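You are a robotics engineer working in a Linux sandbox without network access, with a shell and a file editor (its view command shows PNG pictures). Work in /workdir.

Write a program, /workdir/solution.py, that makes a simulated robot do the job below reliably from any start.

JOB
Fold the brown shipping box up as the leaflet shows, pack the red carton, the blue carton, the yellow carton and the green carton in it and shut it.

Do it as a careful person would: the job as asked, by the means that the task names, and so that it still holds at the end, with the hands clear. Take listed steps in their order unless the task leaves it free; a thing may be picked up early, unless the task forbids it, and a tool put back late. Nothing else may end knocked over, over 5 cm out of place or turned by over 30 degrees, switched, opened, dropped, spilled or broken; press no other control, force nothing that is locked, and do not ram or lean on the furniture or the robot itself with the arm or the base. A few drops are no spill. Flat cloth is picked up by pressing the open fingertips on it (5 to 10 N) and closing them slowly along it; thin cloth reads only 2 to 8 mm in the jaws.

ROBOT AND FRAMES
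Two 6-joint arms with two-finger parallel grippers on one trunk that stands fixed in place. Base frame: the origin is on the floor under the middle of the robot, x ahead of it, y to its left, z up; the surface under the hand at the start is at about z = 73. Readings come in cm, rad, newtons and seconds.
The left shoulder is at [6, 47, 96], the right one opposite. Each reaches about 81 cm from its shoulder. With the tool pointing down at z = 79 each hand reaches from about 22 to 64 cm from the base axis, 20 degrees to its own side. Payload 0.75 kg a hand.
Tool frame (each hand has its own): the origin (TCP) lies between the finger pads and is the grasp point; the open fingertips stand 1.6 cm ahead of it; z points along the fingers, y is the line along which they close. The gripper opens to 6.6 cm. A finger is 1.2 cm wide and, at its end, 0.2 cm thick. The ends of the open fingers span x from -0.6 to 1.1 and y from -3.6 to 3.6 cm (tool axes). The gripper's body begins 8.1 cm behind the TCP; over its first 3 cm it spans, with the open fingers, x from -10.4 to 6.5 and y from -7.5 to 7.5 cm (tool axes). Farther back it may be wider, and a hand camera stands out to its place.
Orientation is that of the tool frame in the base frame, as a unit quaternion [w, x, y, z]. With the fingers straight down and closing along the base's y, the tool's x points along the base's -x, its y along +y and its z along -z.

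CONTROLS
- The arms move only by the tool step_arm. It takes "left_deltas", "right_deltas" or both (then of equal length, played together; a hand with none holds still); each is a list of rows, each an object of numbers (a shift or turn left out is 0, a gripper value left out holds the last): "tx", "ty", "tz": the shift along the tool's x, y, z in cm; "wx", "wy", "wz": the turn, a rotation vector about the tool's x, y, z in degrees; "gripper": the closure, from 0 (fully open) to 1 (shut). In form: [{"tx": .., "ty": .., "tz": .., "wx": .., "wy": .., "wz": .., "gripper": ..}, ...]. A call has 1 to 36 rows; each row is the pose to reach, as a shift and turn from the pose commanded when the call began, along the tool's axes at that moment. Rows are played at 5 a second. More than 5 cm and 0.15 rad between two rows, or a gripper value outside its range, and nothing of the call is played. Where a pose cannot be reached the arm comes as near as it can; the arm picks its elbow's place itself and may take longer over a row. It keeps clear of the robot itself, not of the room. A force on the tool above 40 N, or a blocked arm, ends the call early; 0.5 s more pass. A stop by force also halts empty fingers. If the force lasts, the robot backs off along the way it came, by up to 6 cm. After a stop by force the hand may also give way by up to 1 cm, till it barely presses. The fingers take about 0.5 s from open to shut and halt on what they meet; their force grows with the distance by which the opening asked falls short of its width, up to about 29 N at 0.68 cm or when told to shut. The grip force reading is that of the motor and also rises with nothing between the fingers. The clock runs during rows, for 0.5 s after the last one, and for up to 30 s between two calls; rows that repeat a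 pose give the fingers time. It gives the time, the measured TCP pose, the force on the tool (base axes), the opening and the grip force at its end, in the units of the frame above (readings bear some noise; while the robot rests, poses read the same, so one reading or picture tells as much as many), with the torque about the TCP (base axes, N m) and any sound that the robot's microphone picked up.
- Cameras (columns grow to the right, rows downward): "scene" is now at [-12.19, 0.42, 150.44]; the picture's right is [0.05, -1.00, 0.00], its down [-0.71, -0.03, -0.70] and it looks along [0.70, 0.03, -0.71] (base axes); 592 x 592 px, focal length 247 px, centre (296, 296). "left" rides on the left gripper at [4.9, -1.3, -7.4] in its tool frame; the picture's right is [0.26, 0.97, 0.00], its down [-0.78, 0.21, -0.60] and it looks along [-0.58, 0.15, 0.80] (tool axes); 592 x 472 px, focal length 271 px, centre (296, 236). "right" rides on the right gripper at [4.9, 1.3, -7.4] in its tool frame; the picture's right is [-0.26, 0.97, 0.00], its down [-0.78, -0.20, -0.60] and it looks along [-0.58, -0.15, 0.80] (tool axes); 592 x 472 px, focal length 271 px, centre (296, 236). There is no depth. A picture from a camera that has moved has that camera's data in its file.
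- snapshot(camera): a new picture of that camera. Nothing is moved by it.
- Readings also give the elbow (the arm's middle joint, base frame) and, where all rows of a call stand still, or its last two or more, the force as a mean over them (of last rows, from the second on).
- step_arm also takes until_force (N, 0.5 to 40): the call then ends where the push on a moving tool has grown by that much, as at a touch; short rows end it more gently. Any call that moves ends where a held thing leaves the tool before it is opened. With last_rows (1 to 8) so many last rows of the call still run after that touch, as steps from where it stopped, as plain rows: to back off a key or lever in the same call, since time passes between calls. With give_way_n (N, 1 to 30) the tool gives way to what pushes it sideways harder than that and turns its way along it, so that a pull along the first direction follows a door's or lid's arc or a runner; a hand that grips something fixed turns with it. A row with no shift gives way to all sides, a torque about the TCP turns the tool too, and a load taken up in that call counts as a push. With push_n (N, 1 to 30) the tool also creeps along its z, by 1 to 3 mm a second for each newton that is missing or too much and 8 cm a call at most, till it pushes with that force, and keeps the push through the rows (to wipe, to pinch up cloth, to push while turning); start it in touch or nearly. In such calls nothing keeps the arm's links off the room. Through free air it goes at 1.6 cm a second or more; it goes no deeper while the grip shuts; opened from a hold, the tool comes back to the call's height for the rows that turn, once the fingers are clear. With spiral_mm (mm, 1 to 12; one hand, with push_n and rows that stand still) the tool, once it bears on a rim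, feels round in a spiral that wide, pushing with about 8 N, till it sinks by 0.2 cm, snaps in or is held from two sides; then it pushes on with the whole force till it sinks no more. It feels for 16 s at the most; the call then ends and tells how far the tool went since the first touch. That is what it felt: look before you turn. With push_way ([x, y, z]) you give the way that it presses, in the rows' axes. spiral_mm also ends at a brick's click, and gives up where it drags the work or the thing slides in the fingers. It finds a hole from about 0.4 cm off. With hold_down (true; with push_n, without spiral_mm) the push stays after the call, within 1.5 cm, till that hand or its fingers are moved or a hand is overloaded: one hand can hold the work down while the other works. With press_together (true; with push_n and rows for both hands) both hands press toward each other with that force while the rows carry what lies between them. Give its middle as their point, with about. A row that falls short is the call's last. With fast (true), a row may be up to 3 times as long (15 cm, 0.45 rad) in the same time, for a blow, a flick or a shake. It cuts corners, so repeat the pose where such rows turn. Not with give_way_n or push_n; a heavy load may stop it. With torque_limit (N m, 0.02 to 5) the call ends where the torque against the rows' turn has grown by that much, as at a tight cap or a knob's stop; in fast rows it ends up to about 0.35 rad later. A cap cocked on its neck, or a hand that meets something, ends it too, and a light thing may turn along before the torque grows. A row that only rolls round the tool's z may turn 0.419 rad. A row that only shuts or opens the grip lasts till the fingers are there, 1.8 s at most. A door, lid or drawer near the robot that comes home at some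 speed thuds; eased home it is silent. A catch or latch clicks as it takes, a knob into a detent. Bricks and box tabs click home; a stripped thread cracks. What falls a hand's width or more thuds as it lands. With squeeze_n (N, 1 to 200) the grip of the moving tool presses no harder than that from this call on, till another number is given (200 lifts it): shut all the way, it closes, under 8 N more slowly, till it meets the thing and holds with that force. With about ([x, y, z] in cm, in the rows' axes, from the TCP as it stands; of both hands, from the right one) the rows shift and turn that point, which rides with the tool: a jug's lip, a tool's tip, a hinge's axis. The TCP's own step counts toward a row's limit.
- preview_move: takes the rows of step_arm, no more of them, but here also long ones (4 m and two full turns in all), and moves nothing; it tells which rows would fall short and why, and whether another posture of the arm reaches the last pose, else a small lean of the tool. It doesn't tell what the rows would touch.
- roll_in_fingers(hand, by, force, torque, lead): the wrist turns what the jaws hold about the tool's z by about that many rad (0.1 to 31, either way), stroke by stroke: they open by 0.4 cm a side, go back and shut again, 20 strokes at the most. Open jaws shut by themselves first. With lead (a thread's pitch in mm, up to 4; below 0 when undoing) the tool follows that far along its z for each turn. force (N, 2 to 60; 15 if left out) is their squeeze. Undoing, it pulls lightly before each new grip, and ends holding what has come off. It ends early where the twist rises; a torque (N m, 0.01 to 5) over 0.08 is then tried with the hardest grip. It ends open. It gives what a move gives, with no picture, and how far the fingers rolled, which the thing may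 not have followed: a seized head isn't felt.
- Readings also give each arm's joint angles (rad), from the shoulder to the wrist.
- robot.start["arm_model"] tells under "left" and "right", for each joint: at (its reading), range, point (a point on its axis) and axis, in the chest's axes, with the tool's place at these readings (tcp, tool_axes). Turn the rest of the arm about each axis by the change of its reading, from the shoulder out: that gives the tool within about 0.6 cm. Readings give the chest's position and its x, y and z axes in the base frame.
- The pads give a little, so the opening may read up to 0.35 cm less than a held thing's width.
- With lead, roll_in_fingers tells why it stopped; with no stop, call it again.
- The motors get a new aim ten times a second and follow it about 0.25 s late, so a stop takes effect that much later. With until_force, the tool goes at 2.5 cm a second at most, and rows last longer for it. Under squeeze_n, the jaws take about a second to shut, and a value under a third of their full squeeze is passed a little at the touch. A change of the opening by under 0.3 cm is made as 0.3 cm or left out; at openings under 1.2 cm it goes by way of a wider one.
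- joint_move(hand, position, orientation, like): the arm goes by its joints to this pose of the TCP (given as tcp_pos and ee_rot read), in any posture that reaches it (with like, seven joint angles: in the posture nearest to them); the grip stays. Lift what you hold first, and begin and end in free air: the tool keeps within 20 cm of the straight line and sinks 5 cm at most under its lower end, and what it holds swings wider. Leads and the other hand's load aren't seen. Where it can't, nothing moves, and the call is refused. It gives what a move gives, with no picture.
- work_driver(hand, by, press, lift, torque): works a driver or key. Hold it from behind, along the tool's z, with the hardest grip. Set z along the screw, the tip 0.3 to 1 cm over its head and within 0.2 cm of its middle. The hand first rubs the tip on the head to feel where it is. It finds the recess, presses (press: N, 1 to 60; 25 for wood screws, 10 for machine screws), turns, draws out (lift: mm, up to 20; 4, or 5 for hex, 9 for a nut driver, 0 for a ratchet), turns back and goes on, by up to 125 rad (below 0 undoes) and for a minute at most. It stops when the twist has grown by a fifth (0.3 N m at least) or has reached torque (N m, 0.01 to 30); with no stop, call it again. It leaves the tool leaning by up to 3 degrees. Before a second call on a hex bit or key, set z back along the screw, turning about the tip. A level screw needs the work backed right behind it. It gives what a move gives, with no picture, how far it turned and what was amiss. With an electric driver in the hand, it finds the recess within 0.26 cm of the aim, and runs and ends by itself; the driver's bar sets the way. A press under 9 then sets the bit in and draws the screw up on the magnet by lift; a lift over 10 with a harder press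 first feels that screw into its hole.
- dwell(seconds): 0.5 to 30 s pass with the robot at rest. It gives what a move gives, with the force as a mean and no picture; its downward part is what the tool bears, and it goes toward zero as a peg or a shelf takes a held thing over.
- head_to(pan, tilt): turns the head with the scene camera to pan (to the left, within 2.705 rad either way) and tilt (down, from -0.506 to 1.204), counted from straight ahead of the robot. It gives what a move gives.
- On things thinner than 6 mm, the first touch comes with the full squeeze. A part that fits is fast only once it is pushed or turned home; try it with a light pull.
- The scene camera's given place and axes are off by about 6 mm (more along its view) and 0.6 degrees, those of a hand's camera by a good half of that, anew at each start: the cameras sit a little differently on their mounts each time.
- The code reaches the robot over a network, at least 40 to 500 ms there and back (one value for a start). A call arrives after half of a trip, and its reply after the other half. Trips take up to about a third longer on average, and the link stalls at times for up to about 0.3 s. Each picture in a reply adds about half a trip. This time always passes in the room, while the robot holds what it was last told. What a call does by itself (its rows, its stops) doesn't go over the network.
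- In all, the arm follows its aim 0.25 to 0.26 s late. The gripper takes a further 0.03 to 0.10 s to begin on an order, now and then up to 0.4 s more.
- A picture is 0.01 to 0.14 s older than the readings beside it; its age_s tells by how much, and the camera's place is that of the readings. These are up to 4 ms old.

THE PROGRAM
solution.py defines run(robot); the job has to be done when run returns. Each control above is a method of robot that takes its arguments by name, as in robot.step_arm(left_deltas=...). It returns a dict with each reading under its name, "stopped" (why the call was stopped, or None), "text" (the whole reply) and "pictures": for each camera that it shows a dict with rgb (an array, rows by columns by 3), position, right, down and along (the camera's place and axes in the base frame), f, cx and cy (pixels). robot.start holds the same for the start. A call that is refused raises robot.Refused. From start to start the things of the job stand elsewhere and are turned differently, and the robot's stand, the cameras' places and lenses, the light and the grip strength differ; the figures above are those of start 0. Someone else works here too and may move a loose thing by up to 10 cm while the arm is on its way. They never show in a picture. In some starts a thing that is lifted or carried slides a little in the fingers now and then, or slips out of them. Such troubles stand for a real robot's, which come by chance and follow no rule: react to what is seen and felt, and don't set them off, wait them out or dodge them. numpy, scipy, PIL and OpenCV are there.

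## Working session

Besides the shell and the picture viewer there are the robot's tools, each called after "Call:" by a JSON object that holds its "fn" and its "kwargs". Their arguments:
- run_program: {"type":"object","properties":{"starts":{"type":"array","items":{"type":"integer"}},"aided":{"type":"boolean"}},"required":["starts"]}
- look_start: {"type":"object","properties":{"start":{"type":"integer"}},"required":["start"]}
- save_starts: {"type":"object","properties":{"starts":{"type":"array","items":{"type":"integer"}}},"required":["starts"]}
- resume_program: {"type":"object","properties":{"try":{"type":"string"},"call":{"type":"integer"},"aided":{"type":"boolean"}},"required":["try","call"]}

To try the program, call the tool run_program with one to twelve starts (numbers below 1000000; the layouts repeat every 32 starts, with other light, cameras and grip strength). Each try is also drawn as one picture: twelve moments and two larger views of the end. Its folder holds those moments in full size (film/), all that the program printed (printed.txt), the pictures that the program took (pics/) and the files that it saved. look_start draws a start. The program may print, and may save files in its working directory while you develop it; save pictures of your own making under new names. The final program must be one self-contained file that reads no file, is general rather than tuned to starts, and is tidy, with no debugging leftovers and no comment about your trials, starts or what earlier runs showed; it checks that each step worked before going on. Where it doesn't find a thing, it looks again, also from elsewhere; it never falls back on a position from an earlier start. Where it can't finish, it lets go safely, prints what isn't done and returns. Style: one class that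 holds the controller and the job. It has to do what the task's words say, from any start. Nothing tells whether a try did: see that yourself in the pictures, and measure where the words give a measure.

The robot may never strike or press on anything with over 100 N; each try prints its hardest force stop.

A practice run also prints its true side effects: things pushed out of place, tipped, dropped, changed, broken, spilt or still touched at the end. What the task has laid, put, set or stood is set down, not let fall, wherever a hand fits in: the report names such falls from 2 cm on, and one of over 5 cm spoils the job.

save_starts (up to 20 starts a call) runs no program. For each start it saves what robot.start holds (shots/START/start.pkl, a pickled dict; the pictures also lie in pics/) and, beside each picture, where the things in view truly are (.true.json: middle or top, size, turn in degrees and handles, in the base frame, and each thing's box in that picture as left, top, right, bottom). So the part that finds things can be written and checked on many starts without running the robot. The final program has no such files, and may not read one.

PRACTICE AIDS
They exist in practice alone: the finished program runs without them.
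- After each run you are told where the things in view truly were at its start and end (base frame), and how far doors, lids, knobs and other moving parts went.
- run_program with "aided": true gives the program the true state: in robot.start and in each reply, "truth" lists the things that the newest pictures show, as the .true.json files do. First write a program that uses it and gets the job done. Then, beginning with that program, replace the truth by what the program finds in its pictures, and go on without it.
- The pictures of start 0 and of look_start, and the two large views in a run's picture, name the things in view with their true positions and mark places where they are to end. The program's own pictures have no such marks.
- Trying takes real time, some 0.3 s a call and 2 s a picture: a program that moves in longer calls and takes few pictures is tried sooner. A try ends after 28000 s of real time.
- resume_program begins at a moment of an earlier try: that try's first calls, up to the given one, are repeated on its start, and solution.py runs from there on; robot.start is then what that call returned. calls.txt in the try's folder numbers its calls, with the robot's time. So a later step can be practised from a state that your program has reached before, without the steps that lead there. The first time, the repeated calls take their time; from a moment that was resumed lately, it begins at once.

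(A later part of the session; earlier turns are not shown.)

```bash
cd /workdir && cat src/3eye.py
```

```text
    # Pictures

    def camera_mount(self, hand):
        picture = self.robot.start["pictures"][hand]
        tip, tool = self.forward(hand, self.joints(hand))[:2]
        return (picture["position"] - tip) @ tool, tool.T @ frame(picture["along"], np.array(picture["right"]))

    @staticmethod
    def white_balance(picture):
        """Gains that give the table its usual green."""
        ground = np.array([(x, y, TABLE) for x in range(28, 58) for y in range(-45, 46)]) - picture["position"]
        local = ground @ np.column_stack([picture["right"], picture["down"], picture["along"]])
        centre = np.array([picture["cx"], picture["cy"]])
        pixels = local[:, :2] / np.maximum(local[:, 2:], 1) * picture["f"]
        columns, rows = (pixels[(abs(pixels) < centre - 1).all(1)] + centre).astype(int).T
        colours = cv2.blur(picture["rgb"], (5, 5))[rows, columns].astype(float)
        colours = colours[(abs(colours.sum(1) - 360) < 180) & (colours[:, 0] < 0.97 * colours[:, 1])]
        return TABLE_COLOUR / np.median(colours / colours[:, 1:2], 0) if len(colours) > 50 else np.ones(3)

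    def develop(self, name, picture):
        """A picture with what is needed to measure in it; its card image is 1 on card and -1 on the table."""
        rgb = cv2.GaussianBlur((picture["rgb"] * self.balance[name]).astype(np.float32), (0, 0), 0.7)
        total = rgb.sum(2)
        hue = (rgb[..., 0] - rgb[..., 1]) / (total + 30)
        card = (hue + np.interp(total, (540, 700), (0, 0.02))) * np.interp(total, (500, 600, 680), (20, 35, 70))
        shot = SimpleNamespace(name=name, rgb=rgb, card=np.clip(card, -1.3, 1.3).astype(np.float32), f=picture["f"],
                               centre=np.array([picture["cx"], picture["cy"]]) - 0.5)
        if name == "scene":
            shot.mount = np.array(picture["position"]), frame(picture["along"], np.array(picture["right"]))
            return shot
        shot.mount, shot.joints, shot.gap = self.mount[name], self.joints(name), self.width(name)
        tip, tool = self.forward(name, shot.joints + self.state[OFFSET[name]])[:2]
        view, fingers = self.view(shot, self.state), np.zeros(total.shape, np.uint8)
        for side in (1, -1):
            pixels = view.project(tip + ((FINGER + shot.gap / 2 * Y) * [1, side, 1]) @ tool.T)
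            cv2.fillConvexPoly(fingers, cv2.convexHull(pixels.astype(np.int32)), 1)
        shot.card[cv2.dilate(fingers, np.ones((7, 7))) > 0] = 0
        return shot

    def snap(self, name):
        reply = self.robot.snapshot(camera=name)
        self.reading = self.reading | reply
        return self.develop(name, reply["pictures"][name])

    def view(self, shot, state):
        """Where the camera was, and the twist by which each unknown moves it."""
        (place, axes), twists = shot.mount, np.zeros((len(state), 6))
        if shot.name in HANDS:
            tip, tool, jacobian = self.forward(shot.name, shot.joints + state[OFFSET[shot.name]])
            place, axes = tip + tool @ place, tool @ axes
            twists[OFFSET[shot.name]] = twist(jacobian[3:].T, tip) + np.hstack([np.zeros((6, 3)), jacobian[:3].T])
        error = state[MOUNT[shot.name]] + state[JITTER]
        place, axes = place + axes @ error[:3], axes @ turn(error[3:])
        twists[MOUNT[shot.name]] = twists[JITTER] = np.vstack([np.hstack([np.zeros((3, 3)), axes.T]),
                                                               twist(axes.T, place)])

        def project(points):
            local = (points - place) @ axes
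            return local[..., :2] / np.maximum(local[..., 2:], 0.5) * shot.f + shot.centre

        return SimpleNamespace(place=place, axes=axes, twists=twists, project=project)

    def solids(self, state):
        """The pieces of card as (panel, corners) in the base frame, and the twist by which each unknown moves them."""
        origin, axes = self.box_frame(state[PLACE])
        frames = panel_frames({name: state[k] for name, k in ANGLE.items()})
        twists = np.zeros((len(state), 6))
        twists[PLACE] = [0, 0, 0, 1, 0, 0], [0, 0, 0, 0, self.mirror, 0], twist(np.radians(self.mirror) * Z, origin)
        for name, k in ANGLE.items():
            panel, (rotation, shift) = PANELS[name], frames[name]
            twists[k] = twist(np.radians(self.mirror) * axes @ rotation @ np.cross(panel.out, Z),
                              origin + axes @ (rotation @ [*panel.hinge, CARD / 2] + shift))
        return [(name, origin + (prism(piece, CARD) @ frames[name][0].T + frames[name][1]) @ axes.T)
                for name, panel in PANELS.items() for piece in panel.pieces], twists

    @staticmethod
    def cover(solids, project, shape):
        mask = np.zeros(shape, np.uint8)
        for _, corners in solids:
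            cv2.fillConvexPoly(mask, cv2.convexHull((project(corners) * 16).astype(np.int32)), 1, shift=4)
        return mask

    def box_outline(self, shot, view, state):
        """Points on the box's silhouette, their tangents, and the twists and signs by which the unknowns move them."""
        solids, twists = self.solids(state)
        points, tangents, signs = [], [], []
        for name, corners in solids:
            sign = np.zeros(len(state))
            sign[:PLACE.start], sign[PLACE], sign[[ANGLE[crease] for crease in lineage(name)]] = -1, 1, 1
            ring = corners[cv2.convexHull(view.project(corners).astype(np.float32), returnPoints=False)[:, 0]]
            for start, end in zip(ring, np.roll(ring, -1, 0)):
                length = np.linalg.norm(end - start)
                for along in np.arange(0.3, length - 0.2, 0.4):
                    points.append(start + (end - start) * along / length)
                    tangents.append((end - start) / length)
                    signs.append(sign)
        points, tangents, signs = np.array(points), np.array(tangents), np.array(signs)
        pixels, normals = self.normals(view, points, tangents)
        mask = self.cover(solids, view.project, shot.card.shape)
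        free = ~self.sample(mask, pixels, normals, np.array([2, 3.5, 5])).any(1)
        free &= ((points - view.place) @ view.axes[:, 2] > 4) & (abs(pixels - shot.centre) < shot.centre - 3).all(1)
        return points[free], tangents[free], twists + view.twists, signs[free]

    def finger_outline(self, shot, view, state):
        tip, tool = self.forward(shot.name, shot.joints + state[OFFSET[shot.name]])[:2]
        points, tangents = [], []
        for side in (1, -1):
            corners = tip + ((FINGER_OUTLINE + shot.gap / 2 * Y) * [1, side, 1]) @ tool.T
            for start, end in zip(corners, corners[1:]):
                points.extend(start + share * (end - start) for share in np.linspace(0.15, 0.85, 10))
                tangents.extend([unit(end - start) * -side] * 10)
        signs = np.zeros((len(points), len(state)))
        signs[:, MOUNT[shot.name]] = -1
        return np.array(points), np.array(tangents), view.twists, signs

    @staticmethod
    def normals(view, points, tangents):
        pixels = view.project(points)
        ahead = view.project(points + 0.01 * tangents) - pixels
        return pixels, ahead[:, ::-1] * [1, -1] / (np.linalg.norm(ahead, axis=1)[:, None] + 1e-9)

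    @staticmethod
    def sample(image, pixels, normals, steps):
        grid = (pixels[:, None] + steps[:, None] * normals[:, None]).astype(np.float32)
        return cv2.remap(image, grid[..., 0], grid[..., 1], cv2.INTER_LINEAR)

    def edges(self, image, is_edge, pixels, normals, reach):
        """How far along each normal, within reach, the image steps down; NaN where it does not."""
        steps = np.arange(-np.ceil(reach.max()) - 4, reach.max() + 5, 0.5)
        line = self.sample(image, pixels, normals, steps)
        drop, steps = line[:, 4:-8] - line[:, 8:-4], steps[6:-6]
        merit = drop * is_edge(line[:, :-12], line[:, 12:]) * np.maximum(0, 1 - (steps / (reach[:, None] + 0.5)) ** 4)
        best, rows = np.clip(merit.argmax(1), 1, len(steps) - 2), np.arange(len(line))
        before, peak, after = (drop[rows, best + k] for k in (-1, 0, 1))
        fine = np.clip((before - after) / np.minimum(before - 2 * peak + after, -1e-6) / 4, -0.5, 0.5)
        return np.where(merit.max(1) > 0, steps[best] + fine, np.nan)

    def match(self, shot, state, outline, image, is_edge, reaches):
        """An iterated Kalman update that draws an outline onto the image's edges, starting from a guess."""
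        prior = np.linalg.inv(self.spread)
        fit = SimpleNamespace(state=state, spread=self.spread, support=0, conflict=0)
        for limit in reaches:
            view = self.view(shot, fit.state)
            points, tangents, twists, signs = outline(shot, view, fit.state)
            if len(points) < 5:
                break
            pixels, normals = self.normals(view, points, tangents)
            scale = shot.f / ((points - view.place) @ view.axes[:, 2])
            slope = np.c_[normals, -(normals * (pixels - shot.centre)).sum(1) / shot.f] @ view.axes.T * scale[:, None]
            jacobian = np.hstack([np.cross(points, slope), slope]) @ twists.T * signs
            doubt = np.sqrt((jacobian @ self.spread * jacobian).sum(1))
            reach = np.minimum(limit * scale, 4 * doubt) + 1.5
            offsets = self.edges(image, is_edge, pixels, normals, reach)
            found = ~np.isnan(offsets)
            jacobian, offsets, noise = jacobian[found], offsets[found], (0.2 + reach / 6)[found]
            step = np.zeros(len(state))
            for wide in (3, 2, 1, 1):
                weight = 1 / (1 + ((offsets - jacobian @ step) / (wide * noise)) ** 2) / (3 * noise) ** 2
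                fit.spread = np.linalg.inv(prior + jacobian.T @ (jacobian * weight[:, None]))
                step = fit.spread @ (jacobian.T @ (weight * offsets) - prior @ (fit.state - self.state))
            fit.state = fit.state + step
            fit.support = int((abs(offsets - jacobian @ step) < 1.5 * noise).sum())
            inside, outside = self.sample(shot.card, pixels, normals, np.array([-4, 4])).T
            fit.conflict = int((((inside < -0.6) & (outside < -0.6)) | ((inside > 0.6) & (outside > 0.6))).sum())
        return fit

    def accept(self, fit):
        self.state, self.spread = fit.state, (fit.spread + fit.spread.T) / 2
        self.state[JITTER], self.spread[JITTER], self.spread[:, JITTER] = 0, 0, 0
        self.loosen(JITTER, FIRST_DOUBT[JITTER])

    def loosen(self, where, doubt):
        added = np.zeros(len(self.state))
        added[where] = np.square(doubt)
        self.spread += np.diag(added)

    def expect(self, name, angle, doubt=6):
        """Sets what a crease's angle should be after it was worked on."""
        self.state[ANGLE[name]], self.spread[ANGLE[name]], self.spread[:, ANGLE[name]] = angle, 0, 0
        self.loosen(ANGLE[name], doubt)

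    def match_fingers(self, shot):
        """Finds how a hand's camera sits on its mount from where it sees the fingertips."""
        fit = self.match(shot, self.state.copy(), self.finger_outline, -shot.rgb.mean(2),
                         lambda inside, outside: (inside > 0.6 * outside) & (inside > -110) & (inside > outside + 20),
                         (0.9, 0.6, 0.35, 0.2, 0.1, 0.05, 0.02))
        if fit.support >= 30:
            self.accept(fit)

    def match_box(self, shot, state):
        return self.match(shot, state, self.box_outline, shot.card,
                          lambda inside, outside: (inside > 0.4) & (outside < -0.4), (2.5, 1.6, 1, 0.6, 0.35, 0.2, 0.15))

    def search(self, shot, state, span, turns):
        """The place, within a span and these turns of a guess, where the box's silhouette covers the most card."""
        view, size = self.view(shot, state), 42
        centre = self.box_frame(state[PLACE])[0]
        steps = np.arange(-size - span, size + span + 1)
        ground = centre + np.dstack([*np.meshgrid(steps, steps), np.zeros((len(steps),) * 2)])
        pixels = view.project(ground).astype(np.float32)
        seen = cv2.remap(np.sign(shot.card) * (abs(shot.card) > 0.5), pixels[..., 0], pixels[..., 1], cv2.INTER_LINEAR)

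        def shadow(corners):
            stretch = (view.place[2] - TABLE) / np.maximum(view.place[2] - corners[:, 2:], 2)
            return (view.place + (corners - view.place) * stretch - centre)[:, :2] + size

        results = []
        for degrees in turns:
            guess = state.copy()
            guess[PLACE] += 0, 0, degrees
            mask = self.cover(self.solids(guess)[0], shadow, (2 * size + 1,) * 2)
            pattern = 2.0 * mask - cv2.dilate(mask, np.ones((7, 7)))
            _, score, _, (x, y) = cv2.minMaxLoc(cv2.matchTemplate(seen, pattern.astype(np.float32), cv2.TM_CCORR))
            guess[PLACE] += x - span, self.mirror * (y - span), 0
            results.append((score, guess))
        return max(results, key=lambda result: result[0])

    def scan(self, shot, state, name):
        """The state with the angle of one crease at which the silhouette covers the most card."""
        view, results = self.view(shot, state), []
        area = ((view.place[2] - TABLE) / shot.f) ** 2
        for angle in [state[ANGLE[name]], *range(-36 if "ear" in name else 0, 112, 4)]:
            guess = state.copy()
            guess[ANGLE[name]] = angle
            mask = self.cover(self.solids(guess)[0], view.project, shot.card.shape)
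            results.append((shot.card[mask > 0].sum() * area - abs(angle - state[ANGLE[name]]) / 30, guess))
        return max(results, key=lambda result: result[0])[1]
```

```bash
cd /workdir && cat src/4look.py
```

```text
    # Looking for the box

    def viewing(self, hand, eye, target, toward):
        """The pose with the hand's camera at eye, mounted toward a direction, and the target clear of the fingers."""
        (origin, axes), (place, mount) = self.box_frame(), self.mount[hand]
        tool = frame(axes @ np.subtract(target, eye), axes @ toward) @ frame(mount @ [0, -0.28, 1], X).T
        return self.to_box(Pose(origin + axes @ eye - tool @ place, tool))

    def take_view(self, hand, target, eye, towards=(-X, X)):
        """Brings the hand's camera as near to eye as it gets."""
        home = self.to_box(Pose(self.model[hand].points[0], np.eye(3))).tip - eye
        poses = [self.viewing(hand, eye + nearer * unit(home * [0.3, 1, 0]), target, toward)
                 for nearer in (0, 5, 10, 15, 21) for toward in (*towards, -self.own_side(hand))]
        self.travel(hand, self.choose(hand, lambda pose: [pose], poses, 0.1))

    @staticmethod
    def is_sound(fit):
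        return fit.support >= 35 and fit.conflict <= 3 + 0.15 * fit.support

    def observe(self, camera, *creases, span=12):
        """Measures the box in a new picture, with a search if it is not where expected; tells if it was found."""
        shot, spread = self.snap(camera), self.spread.copy()
        for searching in (False, True):
            state = self.state.copy()
            if searching:
                self.loosen(PLACE, np.array([0.4, 0.4, 1.2]) * span)
                state = self.search(shot, state, span, np.arange(-3, 3.1, 1 / 3) * span)[1]
            for name in creases:
                state = self.scan(shot, state, name)
                self.loosen(ANGLE[name], 3 + abs(state[ANGLE[name]] - self.angle(name)))
            fit = self.match_box(shot, state)
            if self.is_sound(fit):
                self.accept(fit)
                return True
            self.spread = spread.copy()
        return False

    def survey(self, hand, *creases, y=0):
        """Measures the box from above after it was touched, from elsewhere too if need be."""
        self.loosen(PLACE, (0.6, 0.6, 2))
        self.loosen(slice(PLACE.stop, None), 0.3 + 1.5 * (abs(self.state[PLACE.stop:]) > 5))
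        for aside in (np.zeros(3), 7 * Y + 5 * Z, -7 * Y + 5 * Z):
            self.take_view(hand, y * Y, y * Y + 34 * Z + aside)
            if self.observe(hand, *creases):
                return
            self.park(hand)
            self.observe("scene", *creases, span=16)
        raise RuntimeError("the box is not seen")

    def approach(self, hand, way, options, enough=0.2, neighbour=None):
        """Chooses how to go about a way, travels to its first pose and checks from there that the box has stayed."""
        option = self.choose(hand, way, options, enough, neighbour)
        self.travel(hand, way(option)[0])
        for camera in (hand, "scene"):
            self.loosen(PLACE, (0.12, 0.12, 0.3))
            fit = self.match_box(self.snap(camera), self.state.copy())
            if fit.conflict > 10 + 0.5 * fit.support:
                raise RuntimeError("the box is not where it was")
            self.accept(fit)
            if fit.support >= 20:
                break
        return option

    def find_blank(self, shot):
        """Finds the flat blank anywhere on the table, with its lid to either side."""
        found = []
        for self.mirror in (1, -1):
            self.state[PLACE] = 42, 0, 180
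            found.append((*self.search(shot, self.state, 28, range(-88, 89, 4)), self.mirror))
        _, self.state, self.mirror = max(found, key=lambda result: result[0])
        self.fore, self.rear = HANDS[::self.mirror]
        fit = self.match_box(shot, self.state.copy())
        if self.is_sound(fit):
            self.accept(fit)
        return self.is_sound(fit)

    def calibrate(self):
        """Learns the errors of both arms and all cameras by looking at the flat blank from several postures."""
        pictures = self.robot.start["pictures"]
        for hand in HANDS:
            self.match_fingers(self.develop(hand, pictures[hand]))
        if not self.find_blank(self.develop("scene", pictures["scene"])):
            for hand in HANDS:
                self.park(hand)
            if not any(self.find_blank(self.snap(camera)) for camera in ("scene", *HANDS)):
                raise RuntimeError("the flat box is not seen")
        for hand in (self.fore, self.rear):
            self.park(self.other(hand))
            own, seen = self.own_side(hand), 0
            middle = 7 * Y + 8 * own
            for target, eye, toward in ((0 * X, 36 * Z, X), (0 * X, 4 * own + 34 * Z, -X),
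                                        (6 * own, 6 * own + 27 * Z, -own), (-4 * X, 5 * X + 16 * own + 27 * Z, own),
                                        (4 * X, -10 * X + 9 * own + 28 * Z, X), (0 * X, 10 * X + 28 * Z, -X + own)):
                self.take_view(hand, middle + target, middle + eye, (toward,))
                shot = self.snap(hand)
                self.match_fingers(shot)
                fit = self.match_box(shot, self.search(shot, self.state, 8, range(-9, 10, 3))[1])
                if self.is_sound(fit):
                    self.accept(fit)
                    seen += 1
                elif not self.observe("scene"):
                    self.park(hand)
                    self.observe("scene")
            if seen < 3:
                raise RuntimeError(f"the {hand} hand does not see the flat box")
        self.park(self.rear)

    # Looking for the cartons

    def spot_carton(self, shot, name):
        """The best match of a carton in a picture, as (overlap, (x, y, yaw) in the base frame)."""
        red, green, blue = shot.rgb.transpose(2, 0, 1)
        colour = {"red": np.minimum(red - green, red - 2 * green + blue) / 0.3,
                  "blue": (blue - np.maximum(red, green)) / 0.17,
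                  "yellow": np.minimum(2 * green - red - blue, 0.6 * (red - blue)) / 0.2,
                  "green": np.minimum(green - red, 1.6 * (green - blue)) / 0.28}[name]
        mask = (colour > shot.rgb.max(2) + 20).astype(np.uint8)
        mask = cv2.morphologyEx(mask, cv2.MORPH_CLOSE, np.ones((3, 3) if shot.name == "scene" else (7, 7)))
        view, (length, width, height) = self.view(shot, self.state), CARTONS[name]
        corners = prism(whole([(length / 2, -width / 2), (length / 2, width / 2)]), height)
        best = 0, None
        for contour in cv2.findContours(mask, cv2.RETR_EXTERNAL, cv2.CHAIN_APPROX_NONE)[0]:
            blob = cv2.convexHull((contour + np.array([[-0.4, 0], [0.4, 0], [0, -0.4], [0, 0.4]]))
                                  .reshape(-1, 2).astype(np.float32))
            ray = view.axes @ [*(contour[:, 0].mean(0) - shot.centre) / shot.f, 1]
            x, y, _ = view.place + ray * (TABLE + height / 2 - view.place[2]) / min(ray[2], -0.01)

            def mismatch(place, blob=blob):
                outline = cv2.convexHull(view.project(corners @ about(Z, 20 * place[2]).T + [*place[:2], TABLE])
                                         .astype(np.float32))
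                shared = cv2.intersectConvexConvex(outline, blob)[0]
                return 1 - shared / (cv2.contourArea(outline) + cv2.contourArea(blob) - shared)

            if len(contour) < 12 or not (15 < x < 78 and abs(y) < 68):
                continue
            guess = min((np.array([x, y, yaw / 20]) for yaw in range(0, 180, 15)), key=mismatch)
            if mismatch(guess) < 0.6:
                result = minimize(mismatch, guess, method="Nelder-Mead", options=dict(
                    initial_simplex=guess + 0.4 * np.eye(4, 3), xatol=0.02, fatol=0.002))
                if 1 - result.fun > best[0]:
                    best = 1 - result.fun, result.x * [1, 1, 20]
        return best

    def note_cartons(self, shot, names, least=0.72):
        """Notes the places of those cartons that a picture shows, and gives their names."""
        matches = {name: self.spot_carton(shot, name) for name in names}
        seen = {name: place for name, (overlap, place) in matches.items() if overlap > least}
        self.cartons.update(seen)
        return set(seen)

    def find_cartons(self, names):
        missing = set(names) - self.note_cartons(self.snap("scene"), names)
        for x, y in ((42, 34), (56, 28), (32, 42), (40, 12), (56, 44)):
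            for hand in HANDS:
                if missing and hand not in self.holding:
                    target = self.to_box(Pose(np.array([x, y if hand == "left" else -y, TABLE]), np.eye(3))).tip
                    self.take_view(hand, target, target + 34 * Z + (x - 40) / 2 * X, (X, -X))
                    missing -= self.note_cartons(self.snap(hand), missing, 0.66)
                    self.park(hand)
        if missing:
            raise RuntimeError(f"the {missing.pop()} carton is not seen")
```

```bash
cd /workdir && cat src/5fold.py
```

```text
    # Steps that are checked and repeated

    def until(self, aim, done, step, *creases, tries=4):
        """Repeats a step until its aim is seen to be reached; after trouble, lets go and looks again first."""
        for _ in range(tries):
            if done():
                return
            try:
                step()
            except RuntimeError as trouble:
                print(f"{aim}: {trouble}")
                self.let_go(*HANDS)
                self.observe("scene", span=16)
                self.survey(self.fore, *creases, y=4)
                self.park(self.fore)
        if not done():
            raise RuntimeError(f"{aim} did not succeed")

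    def let_go(self, *hands):
        for hand in hands:
            pose = pressed(self.aimed(hand), 0)
            self.holding.pop(hand, None)
            if pose.tip[2] < 7 or pose.gap < 4:
                pose = pose._replace(gap=max(4, pose.gap))
                self.go(hand, pose, pose, squeeze_n=200)
                ways = [[pose, moved(pose, 6 * unit(Z - share * pose.tool[:, 2]))] for share in (1, 0, 5)]
                self.go(hand, max(ways, key=lambda way: min(0, self.room(hand, way)))[1])
        for hand in hands:
            self.park(hand)

    # Holding and moving the box

    def hold_down(self, hand, y, gap):
        """Presses the box onto the table with two spaced fingertips."""
        def way(style):
            pose = posed(np.array([0, y, CARD]), -Z, self.own_side(hand), style, gap)
            return [moved(pose, 8 * Z), moved(pose, 0.3 * Z), pose, pressed(pose, 20)]

        if self.holding.get(hand) != y:
            self.let_go(*HANDS)
            self.go(hand, *way(self.approach(hand, way, styles(38, 44, 30, 22, flips=(1,)), 0.12)), step=1.2)
            self.holding[hand] = y

    def grip_wall(self, hand, point, side, leans, further):
        """Takes a standing wall by its faces, in a way that leaves room for what further(grip) then does."""
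        def way(style):
            pose = posed(point + 2 * Z, -Z, side, style, 4)
            return [moved(pose, 6 * Z), pose, *further(pose)]

        hover, pose = way(self.approach(hand, way, styles(*leans), 0.14))[:2]
        self.go(hand, hover, pose)
        self.go(hand, pose._replace(gap=0))

    def grip_near_wall(self, y, further):
        self.grip_wall(self.rear, np.array([HALF_LENGTH, y, 0.15]), Y, (22, 26, 18, 42), further)

    def hold_front(self, spot):
        """Has the fore hand hold the box down by its rolled front wall, at this spot."""
        if self.holding.get(self.fore) != "front":
            self.let_go(*HANDS)
            self.grip_wall(self.fore, -7.8 * Y, X, (0, 10, -10, 20), lambda grip: [self.carried(grip, spot)])
            self.go(self.fore, pressed(self.aimed(self.fore), 12))
            self.holding[self.fore] = "front"
        if not self.is_at(spot):
            self.slide(self.fore, spot)

    def is_at(self, spot, slack=0.9):
        x, y, yaw = self.state[PLACE] - spot
        return np.hypot(x, y) < slack and abs(yaw) < 3 * slack

    def carried(self, pose, spot):
        return self.to_box(self.to_base(pose, spot))

    def slide(self, hand, spot):
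        """Moves the box, which the hand grips, over the table."""
        start = self.aimed(hand)
        goal = self.carried(start, spot)
        self.go(hand, pressed(start, 0), moved(pressed(goal, 0), 0.1 * Z), goal, step=1, swing=0.04)
        self.state[PLACE] = spot
        self.loosen(PLACE, (0.4, 0.4, 1.5))

    def drag(self, spot):
        """Moves the flat blank with the fingertips of both hands; they slip, so they go farther than it has to."""
        def way(hand, option):
            point, lean = option
            start = posed(np.array([*point, CARD]), -Z, self.own_side(hand), (lean, 1), 1.5)
            end = self.carried(start, self.state[PLACE] + gain * (spot - self.state[PLACE]))
            return [moved(start, 6 * Z), moved(start, 0.5 * Z), start, pressed(start, 15),
                    pressed(end, 15), end, moved(end, 5 * Z)]

        ends = [Pose(y * Y, np.eye(3)) for y in (-9, 20)]
        gain = min(1.8, 11 / max(np.linalg.norm(self.carried(end, spot).tip - end.tip) for end in ends))
        options = {hand: [((x, y), lean) for lean in (12, 28) for y in ys for x in (0, 6, -6)]
                   for hand, ys in ((self.fore, (-9, -15)), (self.rear, (20, 26, 13)))}
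        chosen = {hand: self.approach(hand, partial(way, hand), options[hand], 0.1) for hand in options}
        ways = {hand: way(hand, option) for hand, option in chosen.items()}
        self.move({hand: poses[:4] for hand, poses in ways.items()}, step=1.2)
        self.move({hand: poses[4:] for hand, poses in ways.items()}, step=0.8)
        self.state[PLACE] += gain / 1.8 * (spot - self.state[PLACE])
        self.loosen(PLACE, (2, 2, 6))
        self.let_go(*HANDS)
        self.observe("scene")

    def carry(self, spot):
        self.grip_near_wall(3, lambda grip: [self.carried(grip, spot), moved(self.carried(grip, spot), 6 * Z)])
        self.slide(self.rear, spot)
        self.let_go(self.rear)

    def bring(self, spot, slack=0.9):
        """Moves the box to a spot, by whatever it offers to hold on to."""
        def step():
            self.let_go(*HANDS)
            if self.angle("top") > 45:
                self.hold_front(spot)
                self.let_go(self.fore)
            elif self.angle("near wall") > 65:
                self.carry(spot)
            else:
                self.drag(spot)
            self.survey(self.fore, y=4)

        self.until("moving the box", lambda: self.is_at(spot, slack), step, tries=7)

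    # The side walls

    @staticmethod
    def bite_path(length, start, top, most):
        """How the jaws fold a panel while the inner fingertip pins the card.

        Gives that fingertip's distance from the crease, and (panel's angle, jaws' tilt, gap) along the
        way. The outer pad first sticks to the panel's edge, then lets it slide as the jaws close.
        """
        c, s = cos_sin(start)
        pin, stuck_at = min(5.2, 5.9 - length * c - CARD / 2 * s), length * s - 0.25

        def jaws(angle):
            c, s = cos_sin(angle)
            edge = np.array([length * c + CARD / 2 * s + pin, length * s - CARD / 2 * (c + 1)])
            stuck = bearing(*edge) - np.degrees(np.arcsin(min(1, stuck_at / np.linalg.norm(edge))))
            tilt = min(most, max(stuck, angle - 75))
            ct, st = cos_sin(tilt)
            gap = (edge @ [ct + 0.07 * st, st - 0.07 * ct] if angle - tilt < 86
                   else (CARD / 2 * (1 + c) + pin * s) / (s * ct - c * st))
            return tilt, gap, stuck

        end = start
        while end < top and (jaws(end + 1)[2] < most or end - most > 47):
            end += 1
        return pin, [(angle, *jaws(angle)[:2]) for angle in np.linspace(start, end, 9)]

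    def bite(self, hand, name, along, length, top, helper=None):
        """Folds a panel on the table further between the jaws; a helper lifts one that is still flat."""
        panel, start = PANELS[name], 12 if helper else self.angle(name)
        hinge = np.array([*panel.hinge, 0]) + along * Y

        def inner(option, pin, tilt, gap, *forces, up=0):
            return jaw(hinge, panel.out, self.own_side(hand), (option[0], 1), -pin, CARD + up, tilt, gap, *forces,
                       finger=-1)

        def way(option):
            pin, path = self.bite_path(length, start, top, option[1])
            return [inner(option, pin, path[0][1], min(JAW, path[0][2] + 1.3), up=8),
                    *(inner(option, pin + 0.6 * (tilt > 9), tilt, gap) for _, tilt, gap in path[::4])]

        leans = (30, 35, 24) if helper else (12, 6, 24, 35, 0)
        option = self.approach(hand, way, [(lean, most) for most in (42, 32) for lean in leans],
                               neighbour=helper and helper.pose)
        pin, path = self.bite_path(length, start, top, option[1])
        at, (_, tilt, gap) = partial(inner, option), path[0]
        wide = min(JAW, gap + 1.3)
        self.go(hand, at(pin, tilt, wide, up=length * cos_sin(start)[1] + 1), at(pin, tilt, wide, up=0.6), step=1.2)
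        if helper:
            leaving = helper.lift()
            hinge = hinge - 0.3 * panel.out
        self.go(hand, at(pin, tilt, wide, up=0.2), at(pin, tilt, wide, 16), step=0.5)
        self.go(hand, *[at(pin, tilt, gap, 16, 4, 0.9)] * 3, squeeze_n=9)
        if helper:
            self.go(self.other(hand), *leaving, step=1, squeeze_n=9)
        for angle, tilt, gap in path:
            self.go(hand, at(pin, tilt, gap, np.interp(angle, (120, 145), (16, 26)), 4,
                             np.interp(angle, (50, 90, 125, 145), (0.9, 0.3, 0.3, 0.6))),
                    swing=0.025, squeeze_n=9 if angle < 125 else 20)
        self.expect(name, 0.58 * angle - 3)
        self.go(hand, at(pin, tilt, min(JAW, gap + 1.5), 10), at(pin, tilt, min(JAW, gap + 3), 8),
                at(pin, tilt - 5, JAW, 2), at(pin - 0.3, tilt / 2, JAW, up=0.5), at(pin - 0.8, 0, JAW, up=2),
                at(pin - 0.8, 0, JAW, up=7), step=0.6, squeeze_n=200)

    def pinch(self, hand, at):
        """Lifts the edge of a flat side wall a little, and gives the way to let go of it.

        The outer fingertip lies on the table against the edge, the inner one on the box's floor. Their
        heights are felt first, as the tilt at which both touch must be met closely.
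        """
        def fingertips():
            pose, ideal = self.reached(hand), at(0, 0, 0, 0)
            half = pose.tool[:, 1] * np.sign(pose.tool[0, 1]) * pose.gap / 2
            return pose.tip - ideal.tip + half, pose.tip - ideal.tip - half

        def inner(pin, *rest, up=0):
            return at(edge - WALL - pin, floor + up, *rest, finger=-1)

        def lifted(angle):
            pin, (c, s) = JAW - WALL - 0.45 - 0.015 * angle, cos_sin(angle)
            across = np.array([WALL * c + CARD / 2 * s + pin, WALL * s + CARD / 2 * (1 - c) + table - floor])
            return pin, bearing(*across), np.linalg.norm(across)

        clear = WALL + 0.7
        self.go(hand, at(clear, 2, 2, JAW), at(clear, 0.55, 2, JAW), at(clear, 0.55, 2, JAW, 15), step=0.8,
                squeeze_n=200)
        floor = fingertips()[1][2]
        self.go(hand, at(clear, 0.55, 2, JAW), at(clear, 0, -6, JAW), at(clear, 0, -6, JAW, 6), step=0.6)
        table = fingertips()[0][2]
        tilt = np.degrees(np.arcsin((table - floor) / JAW)) - 0.3
        self.go(hand, at(clear, table, -6, JAW, 5), at(WALL - 0.3, table, -6, JAW, 5, 2), step=0.3)
        edge, pin = fingertips()[0][0], JAW - WALL
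        self.go(hand, inner(pin, tilt, JAW, 6), inner(pin, tilt, JAW, 18))
        self.go(hand, inner(pin - 0.35, tilt, JAW - 0.35, 18, 5, 0.3))
        self.go(hand, *(inner(*lifted(angle), 18, 5, 0.35) for angle in (4, 8, 12.5)), swing=0.012)
        pin, tilt, gap = lifted(12.5)
        return [inner(pin, tilt, gap + 0.2, 4), inner(pin, tilt, JAW, up=0.5), inner(pin - 0.5, 0, JAW, up=3),
                inner(pin - 0.5, 0, JAW, up=8)]

    def start_near_wall(self):
        """The rear hand pinches the flat near wall up far enough for the fore hand to bite it."""
        def at(style, *rest, **more):
            return jaw(np.array([HALF_LENGTH, 5.8, 0]), X, Y, style, *rest, **more)

        def way(style):
            return [at(style, WALL + 0.7, 8, 2, JAW), at(style, WALL + 0.7, 0, -6, JAW), at(style, WALL - 1, 1, 10, JAW)]

        self.bring(FLAT_SPOT, 1.3)
        self.park(self.fore)
        at = partial(at, self.approach(self.rear, way, styles(30, 35, 40, flips=(1,)), 0.14))
        helper = SimpleNamespace(pose=at(WALL, 0, 0, JAW), lift=partial(self.pinch, self.rear, at))
        self.bite(self.fore, "near wall", -5.8, WALL, 140, helper)
        self.park(self.rear)
        self.survey(self.fore, "near wall")

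    def start_far_wall(self):
        """The fore hand holds the far wall flat while the rear hand tips the box's floor up."""
        def heaved(grip, angle):
            wrist = swung(grip, grip.tip - 2 * Z, -Y, 0.6 * angle)
            return moved(wrist, swung(moved(grip, -2 * Z), pivot, -Y, angle).tip - grip.tip + 2 * Z)

        def way(style):
            pose = posed(pivot - 2.2 * X + 0.2 * Z, -Z, -Y, style, 0)
            return [moved(pose, 8 * Z), moved(pose, 0.5 * Z), pose, pressed(pose, 18)]

        pivot = np.array([-HALF_LENGTH, -4, 0.1])
        self.bring(WALL_SPOT)
        self.park(self.fore)
        self.grip_near_wall(5, lambda grip: [heaved(grip, 27), heaved(grip, 54)])
        hold = way(self.approach(self.fore, way, styles(25, 15, 35, flips=(1,))))
        self.go(self.fore, *hold, step=1.2)
        grip = self.aimed(self.rear)
        self.go(self.rear, *(heaved(grip, angle) for angle in (*range(6, 55, 6), 54, 54, 45, 36, 27)), step=0.8)
        self.expect("far wall", 22)
        self.move({self.fore: [hold[2], moved(hold[2], 4 * Z), hold[0]],
                   self.rear: [heaved(grip, angle) for angle in (25, 12, 0)]}, step=1)
        self.let_go(self.rear)
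        self.survey(self.fore, "far wall")

    def raise_side_wall(self, name, spot, start):
        def step():
            if self.angle(name) < 11:
                return start()
            self.bring(spot, 2.5)
            self.park(self.rear)
            self.bite(self.fore, name, -5, WALL, 140 if self.angle(name) < 70 else 148)
            self.survey(self.fore, name, name[:-4] + "front ear", name[:-4] + "back ear")

        self.until(f"raising the {name}", lambda: self.angle(name) > 83.5, step, name, tries=9)

    # The ears

    def twist_ear(self, name):
        """Takes an ear by its faces from above and turns it well past square, as it springs back."""
        wall, outward = PANELS[PANELS[name].parent].out, PANELS[name].out
        hand = self.fore if "front" in name else self.rear

        def at(style, angle, gap=0, up=0, place=None):
            (c, s), (ca, sa), (cp, sp) = cos_sin(87), cos_sin(angle), cos_sin(angle if place is None else place)
            rising, inward = wall * c + Z * s, Z * c - wall * s
            point = HALF_LENGTH * wall + 7.8 * outward + (0.15 + up) * Z + 2.4 * rising + 4.4 * (outward * cp + inward * sp)
            return posed(point, -rising, outward * ca + inward * sa, style, gap)

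        def way(style):
            place = self.angle(name)
            start = max(place, -5)
            return [at(style, start, 4, 5, place), at(style, start, 4, 0, place), at(style, start, 2, 0, place),
                    *(at(style, angle) for angle in (*np.linspace(start, 154, 14), 154, 154, 138, 122, 106, 90)),
                    at(style, 90, 3), at(style, 90, 3, 5)]

        self.bring(WALL_SPOT if hand == self.fore else EAR_SPOT)
        self.hold_down(self.other(hand), -11.5 * outward[1], 6)
        poses = way(self.approach(hand, way, styles(0, -10, 10)))
        self.go(hand, *poses[:2])
        self.go(hand, *poses[2:4], step=0.6)
        self.expect(name, 86, 2)
        self.go(hand, *poses[4:-1], swing=0.08)
        self.go(hand, poses[-1])
        self.survey(hand, name)

    # The front wall

    def fork_up(self, hand, hinge, length, pivot, rise, sag, top, rest):
        """Swings the free end of the blank up and back with open jaws.

        The other hand, which grips the box, first tips it about a pivot so that the end rises off the table.
        """
        holder, out = self.other(hand), np.sign(hinge[1]) * Y
        tilt = np.degrees(rise / (abs(hinge[1] - pivot) + length))
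        lift, lowest = rise - length * cos_sin(tilt)[1], np.degrees(np.arcsin(rise / length))

        def at(style, angle, up=0, away=0):
            (c, s), (ct, st) = cos_sin(angle), cos_sin(max(48, angle))
            return jaw(hinge, out, X, style, length * c - 2.6 * ct + away, up + length * s - 2.6 * st, -42, 4.6)

        def way(style):
            return [at(style, tilt, lift + 3, 3.5), at(style, tilt, lift - sag, 3.5),
                    *(at(style, angle) for angle in np.linspace(lowest, top, 5))]

        def tipped(share):
            return swung(grip, pivot * Y, np.cross(out, Z), share * tilt)

        at = partial(at, self.approach(hand, way, styles(0, 15, -15)))
        grip, shares = pressed(self.aimed(holder), 0), np.linspace(1, 0, 5)
        self.move({holder: [grip, tipped(1)], hand: [at(tilt, lift + 3, 3.5), at(tilt, lift - sag, 3.5)]},
                  step=0.8, swing=0.03)
        self.go(hand, at(tilt, lift - sag), step=0.8)
        self.move({holder: [*map(tipped, shares), pressed(grip, 14)],
                   hand: [at(np.degrees(np.arcsin((rise - share * lift) / length)), share * lift) for share in shares]},
                  step=0.6)
        self.go(hand, *map(at, (*np.linspace(lowest, top, 14), top, top, *np.linspace(top, rest, 8))), step=1.3)
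        self.go(hand, at(rest, 0.5, 1.5), at(rest, 4, 5), step=1.2)

    def crease_front(self):
        self.bring(FRONT_SPOT)
        self.let_go(*HANDS)
        self.grip_near_wall(3, lambda grip: [swung(grip, 32.2 * Y, -X, 5)])
        self.expect("front", 0, 0.5)
        self.fork_up(self.fore, np.array([3, -HALF_WIDTH, CARD / 2]), 10, 32.2, 4.5, 1.3, 92, 56)
        self.expect("front", 48)
        self.let_go(self.rear)
        self.survey(self.fore, "front", y=-4)

    def roll_front(self):
        """Stands the front wall up with the outer finger and rolls its inner half over the ears with the other."""
        hand, at = self.fore, partial(jaw, np.array([0, -HALF_WIDTH, CARD / 2]), -Y, X)

        def way(style):
            poses = [at(style, 8.5 * c + 0.3, 8.5 * s, -42, 5.9, finger=-1)
                     for c, s in map(cos_sin, np.linspace(self.angle("front") - 12, 84, 4))]
            for dip, tilt in ((-90, -42), (-60, -42), (-30, -38), (0, -30), (25, -20), (45, -12), (65, -4)):
                (c, s), (ct, st) = cos_sin(dip), cos_sin(min(90, dip + 90))
                x, z = 0.7 * st + 3.1 * c + CARD / 2 * s, 4.8 + 0.7 * ct - 3.1 * s + CARD / 2 * c
                gap = 5.9 if dip < 0 else (x + np.interp(dip, (0, 25, 45), (0.85, 0.45, 0.25))) / cos_sin(tilt)[0]
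                poses.append(at(style, -x, z, tilt, gap, np.interp(dip, (-90, -30, 25), (0, 6, 9)),
                                np.interp(dip, (-30, 25), (4, 0)), finger=-1))
            return [moved(poses[0], -2 * Y + 2 * Z), moved(poses[0], -2 * Y), *poses]

        def clamp(tilt, gap):
            return at(style, 0.15, 1.65, tilt, gap, squeeze=JAW)

        self.bring(FRONT_SPOT, 1.5)
        self.hold_down(self.rear, 3, 2)
        style = self.approach(hand, lambda style: way(style)[:11], styles(0, 15))
        poses = way(style)
        self.go(hand, *poses[:7], step=1)
        self.go(hand, *poses[7:], step=0.4)
        self.go(hand, at(style, 0.15, 1.65, 4, 2.4), step=0.4)
        self.go(hand, clamp(4, 2), clamp(4, 2))
        if self.width(hand) > 1.3:
            self.go(hand, *(clamp(*pair) for pair in ((-2, 1.8), (-8, 1.5), (-14, 1.3), (-7, 1.1))), swing=0.04)
        self.go(hand, clamp(0, 1), clamp(0, 1), swing=0.04)
        for name, angle in (("front", 90), ("top", 85), ("inner", 95)):
            self.expect(name, angle, 1)
        self.let_go(*HANDS)
        self.survey(hand, "front", "inner")

    def press_front(self):
        """Pushes the inner wall's tabs home into their slots."""
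        def way(style):
            pose = posed(np.array([0, -7.9, 5.15]), -Z, -Y, style, 5)
            return [moved(pose, 5 * Z), moved(pose, 0.5 * Z), *[pressed(pose, 26)] * 3, pose, moved(pose, 4 * Z)]

        self.let_go(*HANDS)
        self.go(self.fore, *way(self.approach(self.fore, way, styles(0, 15))), step=0.8)
        self.expect("top", 90, 1)
        self.expect("inner", 90, 1)

    def close_front(self):
        def step():
            if self.angle("front") < 30:
                return self.crease_front()
            self.roll_front()
            if self.angle("front") > 80:
                self.press_front()
                self.survey(self.fore, "front")

        self.until("rolling the front wall", lambda: min(self.angle("front"), self.angle("top")) > 82, step,
                   "front", "inner", tries=6)
```

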